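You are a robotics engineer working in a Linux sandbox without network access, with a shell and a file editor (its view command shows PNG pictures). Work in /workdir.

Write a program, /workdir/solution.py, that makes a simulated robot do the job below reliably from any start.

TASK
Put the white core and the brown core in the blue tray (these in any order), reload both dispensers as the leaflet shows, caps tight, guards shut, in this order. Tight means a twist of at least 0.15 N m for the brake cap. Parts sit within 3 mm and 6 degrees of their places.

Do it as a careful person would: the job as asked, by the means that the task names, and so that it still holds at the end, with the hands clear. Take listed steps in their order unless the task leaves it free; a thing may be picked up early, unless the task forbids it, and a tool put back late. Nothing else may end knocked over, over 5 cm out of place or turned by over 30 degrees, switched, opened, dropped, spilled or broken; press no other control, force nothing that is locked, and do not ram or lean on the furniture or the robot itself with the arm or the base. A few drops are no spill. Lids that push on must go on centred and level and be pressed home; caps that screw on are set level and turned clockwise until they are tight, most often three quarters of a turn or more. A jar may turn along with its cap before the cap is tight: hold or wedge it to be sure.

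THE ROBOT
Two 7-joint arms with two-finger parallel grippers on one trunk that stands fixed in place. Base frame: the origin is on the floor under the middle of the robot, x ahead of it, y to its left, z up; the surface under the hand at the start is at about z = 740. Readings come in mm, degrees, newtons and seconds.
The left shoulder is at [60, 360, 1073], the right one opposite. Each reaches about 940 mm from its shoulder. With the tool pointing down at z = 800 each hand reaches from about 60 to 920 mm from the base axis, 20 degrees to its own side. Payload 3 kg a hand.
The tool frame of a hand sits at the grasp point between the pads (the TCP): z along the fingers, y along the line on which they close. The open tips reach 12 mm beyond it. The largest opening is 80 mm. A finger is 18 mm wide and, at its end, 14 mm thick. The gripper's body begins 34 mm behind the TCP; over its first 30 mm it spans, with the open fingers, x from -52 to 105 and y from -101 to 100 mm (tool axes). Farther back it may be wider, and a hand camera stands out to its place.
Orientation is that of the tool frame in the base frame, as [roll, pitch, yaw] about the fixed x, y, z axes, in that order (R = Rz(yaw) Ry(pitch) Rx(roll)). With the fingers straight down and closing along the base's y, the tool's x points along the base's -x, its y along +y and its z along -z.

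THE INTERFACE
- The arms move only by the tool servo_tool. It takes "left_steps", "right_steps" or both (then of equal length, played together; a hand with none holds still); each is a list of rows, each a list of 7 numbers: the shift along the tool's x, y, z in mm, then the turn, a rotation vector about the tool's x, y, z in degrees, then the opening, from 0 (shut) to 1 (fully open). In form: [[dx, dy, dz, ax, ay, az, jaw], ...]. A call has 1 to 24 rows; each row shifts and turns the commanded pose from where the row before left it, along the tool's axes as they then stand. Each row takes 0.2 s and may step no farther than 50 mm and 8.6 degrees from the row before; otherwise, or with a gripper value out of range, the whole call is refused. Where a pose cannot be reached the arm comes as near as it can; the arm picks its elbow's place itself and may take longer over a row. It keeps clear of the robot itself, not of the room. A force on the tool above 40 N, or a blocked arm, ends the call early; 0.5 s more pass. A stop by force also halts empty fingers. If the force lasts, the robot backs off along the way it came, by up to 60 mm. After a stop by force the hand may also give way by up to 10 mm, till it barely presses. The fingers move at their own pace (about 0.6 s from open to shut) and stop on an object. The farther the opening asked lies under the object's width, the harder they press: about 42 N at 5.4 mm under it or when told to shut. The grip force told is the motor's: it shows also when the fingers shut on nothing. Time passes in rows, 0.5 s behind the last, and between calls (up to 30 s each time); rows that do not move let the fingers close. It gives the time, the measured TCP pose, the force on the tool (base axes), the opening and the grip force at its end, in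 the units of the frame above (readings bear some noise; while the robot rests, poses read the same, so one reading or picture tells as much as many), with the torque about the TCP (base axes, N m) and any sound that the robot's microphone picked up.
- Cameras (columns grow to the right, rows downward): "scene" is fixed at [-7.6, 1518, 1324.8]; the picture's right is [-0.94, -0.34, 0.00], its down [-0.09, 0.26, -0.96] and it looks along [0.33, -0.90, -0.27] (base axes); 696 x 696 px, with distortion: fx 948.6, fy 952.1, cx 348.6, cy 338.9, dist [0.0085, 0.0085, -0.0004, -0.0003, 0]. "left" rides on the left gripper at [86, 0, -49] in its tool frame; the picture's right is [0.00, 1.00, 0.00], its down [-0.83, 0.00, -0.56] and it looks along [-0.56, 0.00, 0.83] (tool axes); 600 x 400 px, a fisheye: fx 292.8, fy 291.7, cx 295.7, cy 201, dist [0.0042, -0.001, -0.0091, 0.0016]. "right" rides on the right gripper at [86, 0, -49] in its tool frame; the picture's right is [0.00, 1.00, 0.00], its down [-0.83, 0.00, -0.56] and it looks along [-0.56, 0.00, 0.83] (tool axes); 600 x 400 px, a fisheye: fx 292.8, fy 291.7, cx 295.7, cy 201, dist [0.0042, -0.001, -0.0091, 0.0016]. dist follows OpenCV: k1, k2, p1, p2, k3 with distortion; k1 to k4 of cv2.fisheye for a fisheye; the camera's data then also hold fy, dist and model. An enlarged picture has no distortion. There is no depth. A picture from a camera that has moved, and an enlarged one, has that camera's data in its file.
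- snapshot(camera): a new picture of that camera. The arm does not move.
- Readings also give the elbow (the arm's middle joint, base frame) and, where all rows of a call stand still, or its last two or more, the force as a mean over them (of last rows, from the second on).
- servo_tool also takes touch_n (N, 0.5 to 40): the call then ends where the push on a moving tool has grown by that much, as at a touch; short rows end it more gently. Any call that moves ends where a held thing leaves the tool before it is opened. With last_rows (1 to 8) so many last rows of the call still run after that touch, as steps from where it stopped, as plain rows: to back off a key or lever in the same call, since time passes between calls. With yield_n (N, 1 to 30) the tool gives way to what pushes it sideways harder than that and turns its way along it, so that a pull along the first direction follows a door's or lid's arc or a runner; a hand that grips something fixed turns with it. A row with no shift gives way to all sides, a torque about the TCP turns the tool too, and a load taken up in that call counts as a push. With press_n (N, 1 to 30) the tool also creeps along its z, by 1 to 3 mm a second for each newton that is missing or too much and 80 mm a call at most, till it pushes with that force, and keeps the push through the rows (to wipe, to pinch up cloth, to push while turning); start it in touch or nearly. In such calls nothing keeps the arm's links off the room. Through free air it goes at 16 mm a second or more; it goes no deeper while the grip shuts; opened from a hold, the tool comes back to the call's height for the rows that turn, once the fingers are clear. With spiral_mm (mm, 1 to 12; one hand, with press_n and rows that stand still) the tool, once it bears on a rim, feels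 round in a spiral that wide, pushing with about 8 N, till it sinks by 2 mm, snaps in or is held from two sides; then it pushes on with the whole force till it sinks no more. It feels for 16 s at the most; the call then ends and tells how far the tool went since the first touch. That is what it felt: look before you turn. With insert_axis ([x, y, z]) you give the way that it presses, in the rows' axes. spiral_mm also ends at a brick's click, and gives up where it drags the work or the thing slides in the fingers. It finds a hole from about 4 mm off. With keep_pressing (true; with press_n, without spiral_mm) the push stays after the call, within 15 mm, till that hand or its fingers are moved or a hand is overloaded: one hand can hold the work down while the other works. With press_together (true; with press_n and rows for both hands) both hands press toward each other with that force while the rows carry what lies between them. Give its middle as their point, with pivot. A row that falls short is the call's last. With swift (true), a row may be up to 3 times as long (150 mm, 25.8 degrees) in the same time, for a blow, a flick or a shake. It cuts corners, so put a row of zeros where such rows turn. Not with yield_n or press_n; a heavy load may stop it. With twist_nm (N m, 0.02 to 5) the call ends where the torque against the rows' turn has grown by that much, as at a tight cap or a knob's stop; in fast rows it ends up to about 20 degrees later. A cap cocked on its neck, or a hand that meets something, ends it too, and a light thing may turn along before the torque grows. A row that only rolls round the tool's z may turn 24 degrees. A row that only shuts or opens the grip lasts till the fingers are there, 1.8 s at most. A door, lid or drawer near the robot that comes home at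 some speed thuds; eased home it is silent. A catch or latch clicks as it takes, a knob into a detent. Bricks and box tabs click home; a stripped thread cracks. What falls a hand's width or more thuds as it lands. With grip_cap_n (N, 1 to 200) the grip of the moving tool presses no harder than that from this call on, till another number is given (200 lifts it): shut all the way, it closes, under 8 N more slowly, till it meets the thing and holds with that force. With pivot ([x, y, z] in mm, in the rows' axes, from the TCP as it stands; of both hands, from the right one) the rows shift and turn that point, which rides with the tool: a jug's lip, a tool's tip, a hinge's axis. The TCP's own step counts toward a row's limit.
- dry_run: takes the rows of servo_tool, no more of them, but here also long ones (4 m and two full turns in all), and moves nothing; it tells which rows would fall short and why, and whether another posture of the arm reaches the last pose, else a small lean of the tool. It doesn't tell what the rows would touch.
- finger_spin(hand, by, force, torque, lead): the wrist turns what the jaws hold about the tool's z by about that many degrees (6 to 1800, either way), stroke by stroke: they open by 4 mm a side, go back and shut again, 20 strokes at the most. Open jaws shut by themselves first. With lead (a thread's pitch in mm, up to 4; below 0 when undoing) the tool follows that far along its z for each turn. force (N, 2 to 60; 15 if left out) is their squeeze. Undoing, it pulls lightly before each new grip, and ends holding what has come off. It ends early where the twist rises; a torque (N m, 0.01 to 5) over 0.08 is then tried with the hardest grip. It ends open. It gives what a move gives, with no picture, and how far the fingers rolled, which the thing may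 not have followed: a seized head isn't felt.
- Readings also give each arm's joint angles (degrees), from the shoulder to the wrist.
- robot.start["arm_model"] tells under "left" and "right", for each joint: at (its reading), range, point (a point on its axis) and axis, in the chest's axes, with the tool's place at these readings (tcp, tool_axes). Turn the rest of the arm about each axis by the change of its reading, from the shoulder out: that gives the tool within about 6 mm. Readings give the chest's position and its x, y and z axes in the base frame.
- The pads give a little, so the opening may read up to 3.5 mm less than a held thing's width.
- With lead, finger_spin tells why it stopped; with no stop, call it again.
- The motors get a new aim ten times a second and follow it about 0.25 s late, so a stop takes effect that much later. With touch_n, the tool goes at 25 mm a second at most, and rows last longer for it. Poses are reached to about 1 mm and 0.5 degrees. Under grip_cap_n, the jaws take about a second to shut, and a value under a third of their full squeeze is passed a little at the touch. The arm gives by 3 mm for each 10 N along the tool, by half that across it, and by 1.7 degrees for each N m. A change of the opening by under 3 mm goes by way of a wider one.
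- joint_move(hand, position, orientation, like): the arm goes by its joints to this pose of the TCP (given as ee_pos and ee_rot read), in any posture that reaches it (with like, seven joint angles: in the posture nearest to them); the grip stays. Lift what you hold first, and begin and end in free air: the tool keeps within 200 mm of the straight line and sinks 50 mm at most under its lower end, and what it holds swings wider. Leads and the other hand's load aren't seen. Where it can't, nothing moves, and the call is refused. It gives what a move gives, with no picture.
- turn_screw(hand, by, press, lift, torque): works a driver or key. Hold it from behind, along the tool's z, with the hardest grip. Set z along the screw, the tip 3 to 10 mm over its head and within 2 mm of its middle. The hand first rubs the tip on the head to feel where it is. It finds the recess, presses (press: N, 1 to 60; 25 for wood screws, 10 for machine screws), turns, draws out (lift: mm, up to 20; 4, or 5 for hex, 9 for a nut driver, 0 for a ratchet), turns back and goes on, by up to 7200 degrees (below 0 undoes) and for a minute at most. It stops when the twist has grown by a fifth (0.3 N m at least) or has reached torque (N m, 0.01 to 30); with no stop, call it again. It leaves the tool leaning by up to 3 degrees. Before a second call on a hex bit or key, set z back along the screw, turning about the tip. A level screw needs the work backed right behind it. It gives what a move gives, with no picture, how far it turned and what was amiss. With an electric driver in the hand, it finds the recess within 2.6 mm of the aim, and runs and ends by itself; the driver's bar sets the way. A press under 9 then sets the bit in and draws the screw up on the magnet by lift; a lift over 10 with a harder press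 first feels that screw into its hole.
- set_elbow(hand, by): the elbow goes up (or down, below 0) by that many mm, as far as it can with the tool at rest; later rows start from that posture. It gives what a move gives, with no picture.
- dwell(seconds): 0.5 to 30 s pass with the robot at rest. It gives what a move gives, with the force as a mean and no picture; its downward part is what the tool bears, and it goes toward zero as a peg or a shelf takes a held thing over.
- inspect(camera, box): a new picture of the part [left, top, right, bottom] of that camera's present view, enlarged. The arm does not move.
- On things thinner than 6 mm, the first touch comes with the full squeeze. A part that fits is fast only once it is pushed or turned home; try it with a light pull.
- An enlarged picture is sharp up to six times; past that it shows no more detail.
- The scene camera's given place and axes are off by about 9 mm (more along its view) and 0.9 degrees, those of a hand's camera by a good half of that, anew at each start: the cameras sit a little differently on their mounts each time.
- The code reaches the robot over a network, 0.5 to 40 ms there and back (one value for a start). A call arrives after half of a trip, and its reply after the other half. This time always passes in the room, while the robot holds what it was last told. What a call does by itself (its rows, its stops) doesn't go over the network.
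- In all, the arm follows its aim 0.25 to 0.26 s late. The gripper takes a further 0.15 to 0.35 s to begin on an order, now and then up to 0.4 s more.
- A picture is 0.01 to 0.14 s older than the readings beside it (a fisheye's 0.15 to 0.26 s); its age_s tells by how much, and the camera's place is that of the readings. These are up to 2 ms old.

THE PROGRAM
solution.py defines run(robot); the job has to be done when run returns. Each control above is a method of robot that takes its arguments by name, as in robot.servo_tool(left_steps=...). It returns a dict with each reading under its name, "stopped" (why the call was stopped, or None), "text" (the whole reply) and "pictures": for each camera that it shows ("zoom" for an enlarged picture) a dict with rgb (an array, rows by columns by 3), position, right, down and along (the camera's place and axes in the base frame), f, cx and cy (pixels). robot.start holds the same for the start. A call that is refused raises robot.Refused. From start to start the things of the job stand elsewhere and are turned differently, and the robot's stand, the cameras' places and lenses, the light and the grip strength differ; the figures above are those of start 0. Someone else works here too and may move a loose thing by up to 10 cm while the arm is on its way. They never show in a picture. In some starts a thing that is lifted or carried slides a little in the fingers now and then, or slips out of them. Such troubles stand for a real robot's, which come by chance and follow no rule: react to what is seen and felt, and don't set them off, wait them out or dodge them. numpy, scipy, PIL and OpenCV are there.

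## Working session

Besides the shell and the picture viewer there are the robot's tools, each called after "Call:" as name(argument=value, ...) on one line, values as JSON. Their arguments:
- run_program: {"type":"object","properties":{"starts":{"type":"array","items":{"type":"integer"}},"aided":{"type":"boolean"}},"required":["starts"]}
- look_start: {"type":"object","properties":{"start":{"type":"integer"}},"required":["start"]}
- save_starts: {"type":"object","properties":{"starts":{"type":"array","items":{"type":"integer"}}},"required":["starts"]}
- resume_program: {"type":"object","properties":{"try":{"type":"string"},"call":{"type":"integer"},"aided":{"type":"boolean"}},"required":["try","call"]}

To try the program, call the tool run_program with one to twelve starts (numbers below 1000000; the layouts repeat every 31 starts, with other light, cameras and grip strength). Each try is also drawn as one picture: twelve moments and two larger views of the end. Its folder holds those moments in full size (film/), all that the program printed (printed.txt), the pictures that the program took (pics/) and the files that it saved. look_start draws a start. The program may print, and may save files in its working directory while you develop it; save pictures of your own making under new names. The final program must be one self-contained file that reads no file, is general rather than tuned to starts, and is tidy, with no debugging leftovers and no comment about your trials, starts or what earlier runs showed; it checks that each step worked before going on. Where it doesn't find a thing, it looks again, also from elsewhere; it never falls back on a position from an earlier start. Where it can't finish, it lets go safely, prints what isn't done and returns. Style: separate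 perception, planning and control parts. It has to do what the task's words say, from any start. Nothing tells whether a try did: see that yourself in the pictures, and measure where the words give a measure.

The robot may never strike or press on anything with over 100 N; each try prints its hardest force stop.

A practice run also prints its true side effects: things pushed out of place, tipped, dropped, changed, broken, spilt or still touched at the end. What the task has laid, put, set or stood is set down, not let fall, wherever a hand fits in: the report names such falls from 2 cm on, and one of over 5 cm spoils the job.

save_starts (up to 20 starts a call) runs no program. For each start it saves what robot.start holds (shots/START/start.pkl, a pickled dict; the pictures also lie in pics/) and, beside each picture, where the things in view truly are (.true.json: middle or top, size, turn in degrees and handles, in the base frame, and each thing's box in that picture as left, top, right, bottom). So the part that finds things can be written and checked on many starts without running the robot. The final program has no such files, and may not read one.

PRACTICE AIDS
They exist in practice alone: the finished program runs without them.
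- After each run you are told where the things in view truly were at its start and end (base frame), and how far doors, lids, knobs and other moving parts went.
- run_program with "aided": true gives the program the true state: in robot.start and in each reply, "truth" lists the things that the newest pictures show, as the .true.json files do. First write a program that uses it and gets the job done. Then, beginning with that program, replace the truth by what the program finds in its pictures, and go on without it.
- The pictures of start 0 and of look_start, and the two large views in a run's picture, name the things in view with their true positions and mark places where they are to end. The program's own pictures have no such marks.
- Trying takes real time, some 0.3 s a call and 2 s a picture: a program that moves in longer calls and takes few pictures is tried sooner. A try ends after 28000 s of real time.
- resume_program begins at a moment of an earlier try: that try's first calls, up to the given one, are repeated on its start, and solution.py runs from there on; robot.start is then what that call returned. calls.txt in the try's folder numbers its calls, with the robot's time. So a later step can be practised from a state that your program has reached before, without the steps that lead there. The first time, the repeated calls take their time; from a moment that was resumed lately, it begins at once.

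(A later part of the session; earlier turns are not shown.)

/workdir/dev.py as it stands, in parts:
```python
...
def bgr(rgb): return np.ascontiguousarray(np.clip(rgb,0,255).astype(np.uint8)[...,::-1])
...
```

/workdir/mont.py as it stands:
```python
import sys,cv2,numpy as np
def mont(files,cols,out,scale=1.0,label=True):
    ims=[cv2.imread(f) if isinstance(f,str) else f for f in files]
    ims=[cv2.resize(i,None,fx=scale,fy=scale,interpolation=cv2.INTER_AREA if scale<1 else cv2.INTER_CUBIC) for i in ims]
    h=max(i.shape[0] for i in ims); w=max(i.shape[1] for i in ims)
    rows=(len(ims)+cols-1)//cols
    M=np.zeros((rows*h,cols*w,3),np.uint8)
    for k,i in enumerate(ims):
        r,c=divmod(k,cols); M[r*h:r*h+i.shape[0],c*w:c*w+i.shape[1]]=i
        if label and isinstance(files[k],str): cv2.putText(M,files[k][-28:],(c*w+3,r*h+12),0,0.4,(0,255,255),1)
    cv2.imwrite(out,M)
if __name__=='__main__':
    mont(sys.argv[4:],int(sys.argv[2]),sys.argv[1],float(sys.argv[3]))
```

```bash
cd /workdir; cat src/f_find.py src/g_plan.py src/i_control.py ex.py dev.py
```

```text
# ======================================================================== perception: finding things


class Scene:
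    """What is known of the table: the board's pose and the loose things."""

    def __init__(self, board):
        self.board, self.things = board, []

    @property
    def table_z(self):
        return self.board[2, 3] - BOARD_THICKNESS

    def nest(self, colour):
        return self.board @ flat(0, NEST_Y[colour], 0)


def from_above(view, grid, z):
    """A picture redrawn as a map of the level plane at height z, and the cells that it shows."""
    points = grid.points(z)
    return view.sample(view.project(points)), view.shows(points)


def dark_spots(rgb, size):
    """How much darker than its surroundings each cell is, from 0 to 1."""
    grey = rgb.mean(-1)
    return 1 - grey / (cv2.morphologyEx(grey, cv2.MORPH_CLOSE, np.ones((size, size), np.uint8)) + 5)


def match(evidence, grid, inside, outside, yaws):
    """Slide a pattern of points over a map: per cell the best mean inside less mean outside, and its yaw."""
    half = int(np.linalg.norm(np.vstack([inside, outside])[:, :2], axis=1).max() / grid.step) + 2
    small = Grid((-half * grid.step,) * 2, (half * grid.step,) * 2, grid.step)
    best, best_yaw = np.full(grid.shape, -np.inf), np.zeros(grid.shape)
    for yaw in yaws:
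        kernel = np.zeros((2 * half + 1,) * 2, np.float32)
        for points, weight in ((inside, 1.0), (outside, -1.0)):
            np.add.at(kernel, small.cells(apply(flat(0, 0, 0, yaw), points)), weight / len(points))
        score = cv2.filter2D(evidence.astype(np.float32), -1, kernel, borderType=cv2.BORDER_CONSTANT)
        best_yaw[score > best] = yaw
        best = np.maximum(best, score)
    return best, best_yaw


def peaks(score, yaws, grid, z, count, apart):
    """The best few separate places in a score map, as (score, pose)."""
    score, found = score.astype(np.float32), []
    for _ in range(count):
        row, column = np.unravel_index(np.argmax(score), score.shape)
        found.append((float(score[row, column]), flat(*grid.place(row, column, z), yaws[row, column])))
        cv2.circle(score, (int(column), int(row)), int(apart / grid.step), -1.0, -1)
    return found


def find_board(views):
    """The board's rough pose from the dark stops of its nests, or None."""
    grid, z = Grid((350, -450), (1000, 450), 2.0), TABLE_Z + BOARD_THICKNESS
    stops = np.array([stop.mean(0) for stop in BOARD_STOPS])
    around = np.vstack([ring(17, 0, 8, centre=stop) for stop in stops])
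    fits = []
    for view in views:
        rgb, seen = from_above(view, grid, z + 4)
        evidence = cv2.GaussianBlur(dark_spots(rgb, 13) * seen, (0, 0), 1.0)
        for _, guess in peaks(*match(evidence, grid, stops, around, np.arange(-30, 30.1, 1.5)), grid, z, 3, 20):
            fits.append(fit_pose([view], board_edges, guess, (8, 8, 4, 0, 0, 3), (5, 3, 3)))
    best = max(fits, key=lambda fit: fit.count)
    return best.pose if best.count > 100 and best.share > 0.4 else None


def calibrate(views_by_hand, board):
    """Fit the board's pose and each camera's place on its hand together: (fit, camera mounts)."""
    slot = {id(view): 4 + 6 * i for i, views in enumerate(views_by_hand) for view in views}

    def mount(x, i):
        return CAMERA_MOUNT @ pose(x[i:i + 3], from_rotvec(x[i + 3:i + 6]))

    def place(x):
        return flat(board[0, 3] + x[0], board[1, 3] + x[1], TABLE_Z + BOARD_THICKNESS + x[2], yaw_of(board) + x[3])

    views = sum(views_by_hand, [])
    fit = fit_edges(views, board_edges, place, [10, 10, 1.0, 3] + [5, 5, 8, 0.7, 0.7, 0.7] * len(views_by_hand),
                    (12, 9, 6, 4, 3, 3), lambda x, view: view.tool @ mount(x, slot[id(view)]))
    fit.pose = place(fit.x)
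    return fit, [mount(fit.x, 4 + 6 * i) for i in range(len(views_by_hand))]


# ======================================================================== planning: reach and room

MARGINS = (2, 4, 7, 12)
TRAVEL_HEIGHT = 72.0  # over the table: clears every loose thing, wherever it stands


class Reach:
    """Where one arm can put its tool."""

    def __init__(self, shoulder):
        self.shoulder, self.side = shoulder, np.sign(shoulder[1])

    def middle_yaw(self, T):
        """The tool's yaw there with the wrist in the middle of its roll."""
        return bearing(apply(T, (0, 0, -207)) - self.shoulder) - 45 * self.side

    def unwound_yaw(self, T):
        return self.middle_yaw(T) + wrap(tool_yaw(T) - self.middle_yaw(T))

    def spare(self, T):
        """What is left of the arm's stretch (mm) or of the wrist's roll (degrees); below 0 it is out of reach."""
        to_shoulder = self.shoulder - apply(T, (0, 0, -207))
        sideways = to_shoulder - (to_shoulder @ T[:3, 2]) * T[:3, 2]
        stretch = np.linalg.norm(to_shoulder - 88 * unit(sideways))
        return min(707 - stretch, stretch - 270, 142 - abs(wrap(tool_yaw(T) - self.middle_yaw(T))))

    def line(self, a, b, step, turn):
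        """Poses along the straight way from a (left out) to b, turning the way that the wrist allows."""
        yaw_a, yaw_b = self.unwound_yaw(a), self.unwound_yaw(b)
        rest = rot("z", -yaw_a) @ a[:3, :3]
        tip = rotvec(rest.T @ rot("z", -yaw_b) @ b[:3, :3])
        count = np.ceil(max(np.linalg.norm(b[:3, 3] - a[:3, 3]) / step,
                            (abs(yaw_b - yaw_a) + np.linalg.norm(tip)) / turn, 1))
        return [pose(a[:3, 3] + f * (b[:3, 3] - a[:3, 3]),
                     rot("z", yaw_a + f * (yaw_b - yaw_a)) @ rest @ from_rotvec(f * tip))
                for f in np.arange(1, count + 1) / count]


@lru_cache(maxsize=None)
def hand_points(opening):
    """Points on the hand's surface, in the tool frame."""
    points = []
    for i, block in enumerate(hand_boxes(opening)):
        spacing = 4.5 if i < 6 else 9 if i < 10 else 25
        x, y, z = (np.linspace(a, b, int((b - a) / spacing) + 2) for a, b in block)
        cube = np.stack(np.meshgrid(x, y, z[-5:], indexing="ij"), -1)
        skin = np.ones(cube.shape[:3], bool)
        skin[1:-1, 1:-1, :-1] = False
        points.append(cube[skin])
    return np.vstack(points)


def skin_points(solids):
    """Points along the lower and upper rims of upright solids."""
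    return np.vstack([loop(rim, spacing=4.0).points for solid in solids for rim in np.split(solid, 2)])


class Relief:
    """A height map of the table with some solids on it, grown by each of the safety margins."""

    def __init__(self, scene, solids, margins=MARGINS):
        self.scene, self.grid = scene, Grid((150, -750), (1150, 800), 1.0)
        ground = np.full(self.grid.shape, scene.table_z, np.float32)
        self.grid.fill(ground, apply(scene.board, BOARD_SLAB), scene.board[2, 3])
        tops = np.zeros_like(ground)
        fixed = BOARD_STOPS + LEAFLET + [box((WALL_X, 900), (-1500, 1500), (0, 2000))]
        for solid in sorted([apply(scene.board, s) for s in fixed] + list(solids), key=lambda s: s[:, 2].max()):
            self.grid.fill(tops, solid, solid[:, 2].max())
        self.maps = {m: cv2.dilate(np.maximum(ground, tops + m / 2),
                                   cv2.getStructuringElement(cv2.MORPH_ELLIPSE, (2 * m + 1,) * 2)) for m in margins}

    def lift_needed(self, points, margin):
        """How far these points must rise to be clear; below 0 they are."""
        local = apply(inv(self.scene.board), points)
        if np.any((local[:, 0] > SILL_X) & (local[:, 2] > SILL_Z)):
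            return np.inf
        return float((self.maps[margin][self.grid.cells(points)] - points[:, 2]).max())

    def clearance(self, points):
        """The widest margin that these points keep, or 0."""
        return next((m for m in sorted(self.maps, reverse=True) if self.lift_needed(points, m) <= 0), 0)


def safe_height(relief, T, points):
    """The lowest height of the tool at which it, with these points, can pass over this place."""
    points = apply(T, points)
    return T[2, 3] + max(relief.lift_needed(points, MARGINS[-1]),
                         relief.scene.table_z + TRAVEL_HEIGHT - points[:, 2].min())


def plan_route(reach, relief, start, goal, points):
    """Corners of a way from start to goal: up, across at a safe height, and down."""
    middle = (start[:3, 3] + goal[:3, 3]) / 2
    ways = [[start, goal]]
    for back in (0, 80, 160):
        via = middle - back * unit([*(middle - reach.shoulder)[:2], 0])
        ways.append([start, pose(via, start[:3, :3]), pose(via, goal[:3, :3]), goal])
    best, least = None, np.inf
    for way in ways:
        samples = [start] + [T for a, b in zip(way, way[1:]) for T in reach.line(a, b, 12, 5)]
        height = max(safe_height(relief, T, points) for T in samples)
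        if not np.isfinite(height):
            continue
        short = max(-reach.spare(raised(T, max(0, height - T[2, 3]))) for T in samples)
        cost = 4 * max(height, min(start[2, 3], goal[2, 3])) + 4 * len(samples) + 40 * max(0, short - 8)
        if cost < least:
            best, least = [raised(T, max(0, height - T[2, 3])) for T in way] + [goal], cost
    if best is None:
        raise Trouble("there is no free way for the arm")
    return best


def viewpoint(point, distance, yaw, lean):
    """The tool pose whose camera sees a point from this distance, clear of the fingers."""
    R = pointing_down(yaw, lean)
    return pose(point - distance * R @ rot("y", -20) @ UP - R @ CAMERA_MOUNT[:3, 3], R)


def plan_look(reach, relief, point, distance, yaw, lean):
    """A pose for a picture of a point, as near to the wished yaw and lean as reach and room allow."""
    hand = hand_points(FULL_OPENING)
    for turn, other in sorted(product(range(-180, 180, 15), range(-35, 25, 5)),
                              key=lambda c: abs(c[0]) / 4 + abs(c[1] - lean)):
        T = viewpoint(point, distance, yaw + turn, other)
        if reach.spare(T) > 0 and safe_height(relief, T, hand) <= T[2, 3]:
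            return T
    return None


# ======================================================================== control

ROWS_PER_CALL = 24
ROW_TURN = 8.3


class Rig:
    """The robot with its latest readings."""

    def __init__(self, robot):
        self.robot, self.reading = robot, robot.start
        self.left, self.right = Arm(self, "left"), Arm(self, "right")
        self.arms = (self.left, self.right)

    def other(self, arm):
        return self.right if arm is self.left else self.left

    def play(self, rows_by_arm, **options):
        """Send rows to one arm or both. True if a touch or twist that was asked for ended them."""
        count = max(len(rows) for rows in rows_by_arm.values())
        for first in range(0, count, ROWS_PER_CALL):
            steps = {f"{arm.side}_steps": (rows + [arm.row()] * (count - len(rows)))[first:first + ROWS_PER_CALL]
                     for arm, rows in rows_by_arm.items()}
            self.reading = self.robot.servo_tool(**steps, **options)
            stopped = self.reading["stopped"]
            if not stopped:
                continue
            if "left the tool" in stopped:
                raise Dropped("it slipped out of the fingers")
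            if options:
                return True
            raise Trouble(f"the arm was stopped ({stopped})")
        return False


class Arm:
    """One arm with its gripper and camera."""

    def __init__(self, rig, side):
        self.rig, self.side, self.mount = rig, side, CAMERA_MOUNT
        start = rig.reading
        chest = pose(start["chest position"], np.array(start["chest axes"]).T)
        self.reach = Reach(apply(chest, start["arm_model"][side]["point"][0]))
        self.opening = FULL_OPENING

    def read(self, name):
        return np.asarray(self.rig.reading[f"{self.side}_{name}"], float)

    @property
    def pose(self):
        return pose(self.read("ee_pos"), rot("xyz", self.read("ee_rot")))

    @property
    def width(self):
        return float(self.read("width"))

    def row(self, shift=(0, 0, 0), turn=(0, 0, 0)):
        return [float(v) for v in (*shift, *turn, self.opening / FULL_OPENING)]

    def rows(self, corners, step):
        """Rows from where the tool is through these poses, with a short rest at each."""
        rows, here = [], self.pose
        for corner in corners:
            if rows and np.allclose(corner, here, atol=0.01):
                continue
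            for T in self.reach.line(here, corner, step, ROW_TURN):
                change, here = inv(here) @ T, T
                rows.append(self.row(change[:3, 3], rotvec(change[:3, :3])))
            rows.append(self.row())
        return rows

    def move(self, *corners, step=45.0):
        """Through free air."""
        for _ in range(3):
            self.rig.play({self: self.rows(corners, step)})
            corners = corners[-1:]
            if np.linalg.norm(self.pose[:3, 3] - corners[0][:3, 3]) < 6:
                return
        raise Trouble(f"the {self.side} arm fell short")

    def feel(self, *corners, force=4.0, step=5.0):
        """Slowly, up to a touch; True if there was one."""
        return self.rig.play({self: self.rows(corners, step)}, touch_n=force)

    def snapshot(self):
        picture = self.rig.robot.snapshot(camera=self.side)["pictures"][self.side]
        return View(picture, self.pose, self.mount, self.width)

import pickle,time
np.set_printoptions(precision=2,suppress=True,linewidth=200)
def run(robot):
    t0=time.time()
    rig=Rig(robot); D=[]
    def snap(arm,tag):
        r=robot.snapshot(camera=arm.side); p=r['pictures'][arm.side]
        D.append(dict(h=arm.side,tag=tag,pic=p,T=arm.pose,w=arm.width,truth=r.get('truth')))
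        return View(p,arm.pose,arm.mount,arm.width)
    rig.play({a:a.rows([pose((520,190*a.reach.side,1020),pointing_down(0))],45) for a in rig.arms})
    V={a:[snap(a,'first')] for a in rig.arms}
    board=find_board(sum(V.values(),[]))
    scene=Scene(board); relief=Relief(scene,[]); hand=hand_points(80.)
    def go(a,T): return a.rows(plan_route(a.reach,relief,a.pose,T,hand),45)
    def at(x,y,lean): 
        R=pointing_down(0,lean); return pose(apply(board,(x,y,320))-R@CAMERA_MOUNT[:3,3],R)
    S={rig.left:[],rig.right:[]}
    for l,r in ((at(-170,200,20),at(-170,-130,20)),(at(-170,440,20),at(-170,-360,20)),(at(10,450,5),at(10,-330,5))):
        rig.play({rig.left:go(rig.left,l),rig.right:go(rig.right,r)})
        for a in rig.arms: snap(a,'survey')
    for a in (rig.left,rig.right):
        s=a.reach.side
        for yaw,lean in ((-80,0),(-165,-5),(-45,-20),(0,20),(60,-5)):
            T=plan_look(a.reach,relief,apply(board,(30,95+25*s,0)),270,yaw*s,lean)
            rig.play({a:go(a,T)}); V[a].append(snap(a,'cal'))
            print(round(tool_yaw(T)),round(tilt_of(T@pose(R=rot('x',180)))),round(np.linalg.norm(T[:3,3]-a.pose[:3,3])),end='; ')
        if a is rig.left: rig.play({a:go(a,pose((400,430,1020),pointing_down(0)))})
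    pickle.dump(dict(D=D,board=board,start=robot.start.get('truth')),open('D.pkl','wb'))
    fit,m=calibrate(list(V.values()),board)
    print(round(fit.share,2),fit.count,fit.pose[:3,3],round(yaw_of(fit.pose),2),fit.x[4:],round(t0)%10000,round(time.time()-t0))
import glob,pickle,json,sys
for f in sorted(glob.glob('/workdir/src/*.py')): exec(compile(open(f).read(),f,'exec'))
np.set_printoptions(precision=2,suppress=True,linewidth=200)
from mont import mont
def save(name,rgb): cv2.imwrite('/workdir/v/'+name,np.clip(rgb,0,255).astype(np.uint8)[...,::-1])
def bgr(rgb): return np.ascontiguousarray(np.clip(rgb,0,255).astype(np.uint8)[...,::-1])
def loadpic(path):
    d=json.load(open(path.replace('.png','.json'))); d['rgb']=cv2.imread(path)[...,::-1].copy(); return d
def grid(t,every=10,T=None):
    im=bgr(t.rgb); lo=t.low
    for k in (0,1):
        a=np.ceil(lo[k]/every)*every
        while (a-lo[k])/t.step<im.shape[k]:
            i=int(round((a-lo[k])/t.step))
            if k==0: im[i,::4]=255; cv2.putText(im,str(int(a)),(0,i),0,0.35,(0,255,255),1)
            else: im[::4,i]=255; cv2.putText(im,str(int(a)),(i,10),0,0.35,(0,255,255),1)
            a+=every
    return im
def draw(view,model,T,scale=1,reach=4):
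    im=cv2.resize(bgr(view.rgb),None,fx=scale,fy=scale,interpolation=cv2.INTER_CUBIC)
    for e in model(T,view):
        if not len(e.points): continue
        px=view.project(apply(T,e.points)); ok=view.shows(px)
        for u in px[ok]: cv2.circle(im,tuple(int(v) for v in np.round(((u+.5)*scale-.5)*8)),5,(255,0,255),-1,cv2.LINE_AA,3)
    return im
def freefit(views,modelf,x0,slack,place,camera=None,reaches=(14,10,6,4,3,3)):
    """fit including shape parameters: modelf(x,T,view,ref) -> edges; re-evaluated with frozen topology by finite differences"""
    x=np.array(x0,float); slack=np.array(slack,float)
    for reach in reaches:
        M=[]
        for v in views:
            if camera: v.pose=camera(x,v)
            T=place(x,v)
            for verts_f,kind,cue in modelf(v):
                V=verts_f(x)
                if kind=='hull':
                    idx=cv2.convexHull(v.project(apply(T,V)).astype(np.float32),clockwise=True,returnPoints=False)[:,0]; closed=True
                else: idx=np.arange(len(V)); closed=kind=='loop'
                I,J,F=[],[],[]
                for a,b in zip(idx if closed else idx[:-1],np.roll(idx,-1)):
                    L=np.linalg.norm(V[b]-V[a]); n=max(1,int(L/2))
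                    for f in (np.linspace(.7,L-.7,n)/L if n>1 else [.5]): I.append(a);J.append(b);F.append(f)
                I,J,F=np.array(I),np.array(J),np.array(F)[:,None]
                P=V[I]*(1-F)+V[J]*F
                p,u,n,_=find_edges(v,T,Edges(P,P+.2*unit(V[J]-V[I]),cue),reach)
                if not len(p): continue
                k=np.argmin(np.linalg.norm(p[:,None]-P[None],axis=-1),1)
                M.append((v,verts_f,I[k],J[k],F[k],u,n))
        def res(y):
            out=[];cache={};cc={}
            for v,vf,I,J,F,u,n in M:
                if vf not in cache: cache[vf]=vf(y)
                if id(v) not in cc: cc[id(v)]=(place(y,v),camera(y,v) if camera else None)
                V=cache[vf]; T,c=cc[id(v)]
                out.append(((v.project(apply(T,V[I]*(1-F)+V[J]*F),c)-u)*n).sum(1))
            return np.concatenate(out)
        x=least_squares(lambda y:np.r_[res(y),(y-x0)/slack],x,loss='cauchy',f_scale=max(.6,reach/5),x_scale=slack,max_nfev=40).x
        r=res(x); print(reach,len(r),np.median(np.abs(r)),(np.abs(r)<1.3).mean())
    if camera:
        for v in views: v.pose=camera(x,v)
    return x
```

```bash
cd /workdir; cat mont.py; cat > t2.py <<'E'
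from dev import *
d=pickle.load(open(sys.argv[1],'rb'))
ims=[bgr(x['pic']['rgb']) for x in d['D'] if x['tag'] in('first','survey')]
rows=[np.hstack(ims[i:i+2]) for i in range(0,8,2)]
cv2.imwrite('v/s.png',np.vstack(rows))
for t in d['start']: print(t)
E
python t2.py runs/023_start30/D.pkl; cat runs/023_start30/printed.txt; tail -3 runs/023_start30/calls.txt
```

```text
import sys,cv2,numpy as np
def mont(files,cols,out,scale=1.0,label=True):
    ims=[cv2.imread(f) if isinstance(f,str) else f for f in files]
    ims=[cv2.resize(i,None,fx=scale,fy=scale,interpolation=cv2.INTER_AREA if scale<1 else cv2.INTER_CUBIC) for i in ims]
    h=max(i.shape[0] for i in ims); w=max(i.shape[1] for i in ims)
    rows=(len(ims)+cols-1)//cols
    M=np.zeros((rows*h,cols*w,3),np.uint8)
    for k,i in enumerate(ims):
        r,c=divmod(k,cols); M[r*h:r*h+i.shape[0],c*w:c*w+i.shape[1]]=i
        if label and isinstance(files[k],str): cv2.putText(M,files[k][-28:],(c*w+3,r*h+12),0,0.4,(0,255,255),1)
    cv2.imwrite(out,M)
if __name__=='__main__':
    mont(sys.argv[4:],int(sys.argv[2]),sys.argv[1],float(sys.argv[3]))
{'name': 'white core', 'centre': [550.0, 357.0, 770.0], 'size': [85.0, 85.0, 36.0], 'yaw': -49.0, 'tilt': 0, 'foot_top_z': [752.0, 788.0]}
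{'name': 'scrap tray', 'top': [791.0, -415.0, 744.0], 'size': [209.0, 109.0], 'yaw': -85.0}
{'name': 'brown core', 'centre': [500.0, -305.0, 770.0], 'size': [85.0, 85.0, 36.0], 'yaw': 180.0, 'tilt': 0, 'foot_top_z': [752.0, 788.0]}
{'name': 'orange hand dispenser', 'centre': [508.0, 341.0, 770.0], 'size': [88.0, 178.0, 61.0], 'yaw': 111.0, 'tilt': 0, 'foot_top_z': [740.0, 801.0]}
{'name': 'pressure roller', 'centre': [571.0, -232.0, 754.0], 'size': [17.0, 17.0, 36.0], 'yaw': -85.0, 'tilt': 68, 'foot_top_z': [737.0, 771.0]}
{'name': 'yellow refill roll', 'centre': [497.0, -54.0, 757.0], 'size': [120.0, 120.0, 35.0], 'yaw': 94.0, 'tilt': 0, 'foot_top_z': [740.0, 775.0]}
{'name': 'teal hand dispenser', 'centre': [545.0, -305.0, 770.0], 'size': [88.0, 178.0, 61.0], 'yaw': -90.0, 'tilt': 0, 'foot_top_z': [740.0, 801.0]}
{'name': 'pressure roller', 'centre': [561.0, -385.0, 758.0], 'size': [17.0, 17.0, 36.0], 'yaw': -155.0, 'tilt': 0, 'foot_top_z': [740.0, 776.0]}
{'name': 'red refill roll', 'centre': [504.0, 134.0, 757.0], 'size': [120.0, 120.0, 35.0], 'yaw': -140.0, 'tilt': 0, 'foot_top_z': [740.0, 775.0]}
{'name': 'brake cap', 'centre': [688.0, 286.0, 751.0], 'size': [86.0, 86.0, 23.0], 'yaw': -117.0, 'tilt': 0, 'foot_top_z': [740.0, 763.0]}
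{'name': 'brake cap', 'centre': [919.0, 267.0, 751.0], 'size': [86.0, 86.0, 23.0], 'yaw': 13.0, 'tilt': 0, 'foot_top_z': [740.0, 763.0]}
{'name': 'orange hand dispenser guard', 'centre': [431.0, 400.0, 770.0], 'handles': [[425.0, 460.0, 772.0]], 'moves': 'turns', 'axis': [0.0, 0.0, 1.0], 'pivot': [456.0, 344.0, 765.0], 'now': 70.0, 'shut_open': [14.0, 70.0]}
{'name': 'teal hand dispenser guard', 'centre': [596.0, -387.0, 770.0], 'handles': [[580.0, -445.0, 772.0]], 'moves': 'turns', 'axis': [0.0, 0.0, 1.0], 'pivot': [592.0, -326.0, 765.0], 'now': 70.0, 'shut_open': [14.0, 70.0]}
-80 0 3; -165 5 2; -45 20 2; 30 20 1; 60 5 1; 80 0 2; -195 5 1; 45 20 1; -30 20 1; -60 5 2; 0.99 4686 [643.28 -85.11 751.22] 0.11 [-1.9   0.28 -6.08  0.37 -0.    0.   -4.8  -2.95 -5.02  0.14  0.07 -0.19] 5586 68
31 48.0 s snapshot
32 50.6 s servo_tool
33 50.7 s snapshot
```

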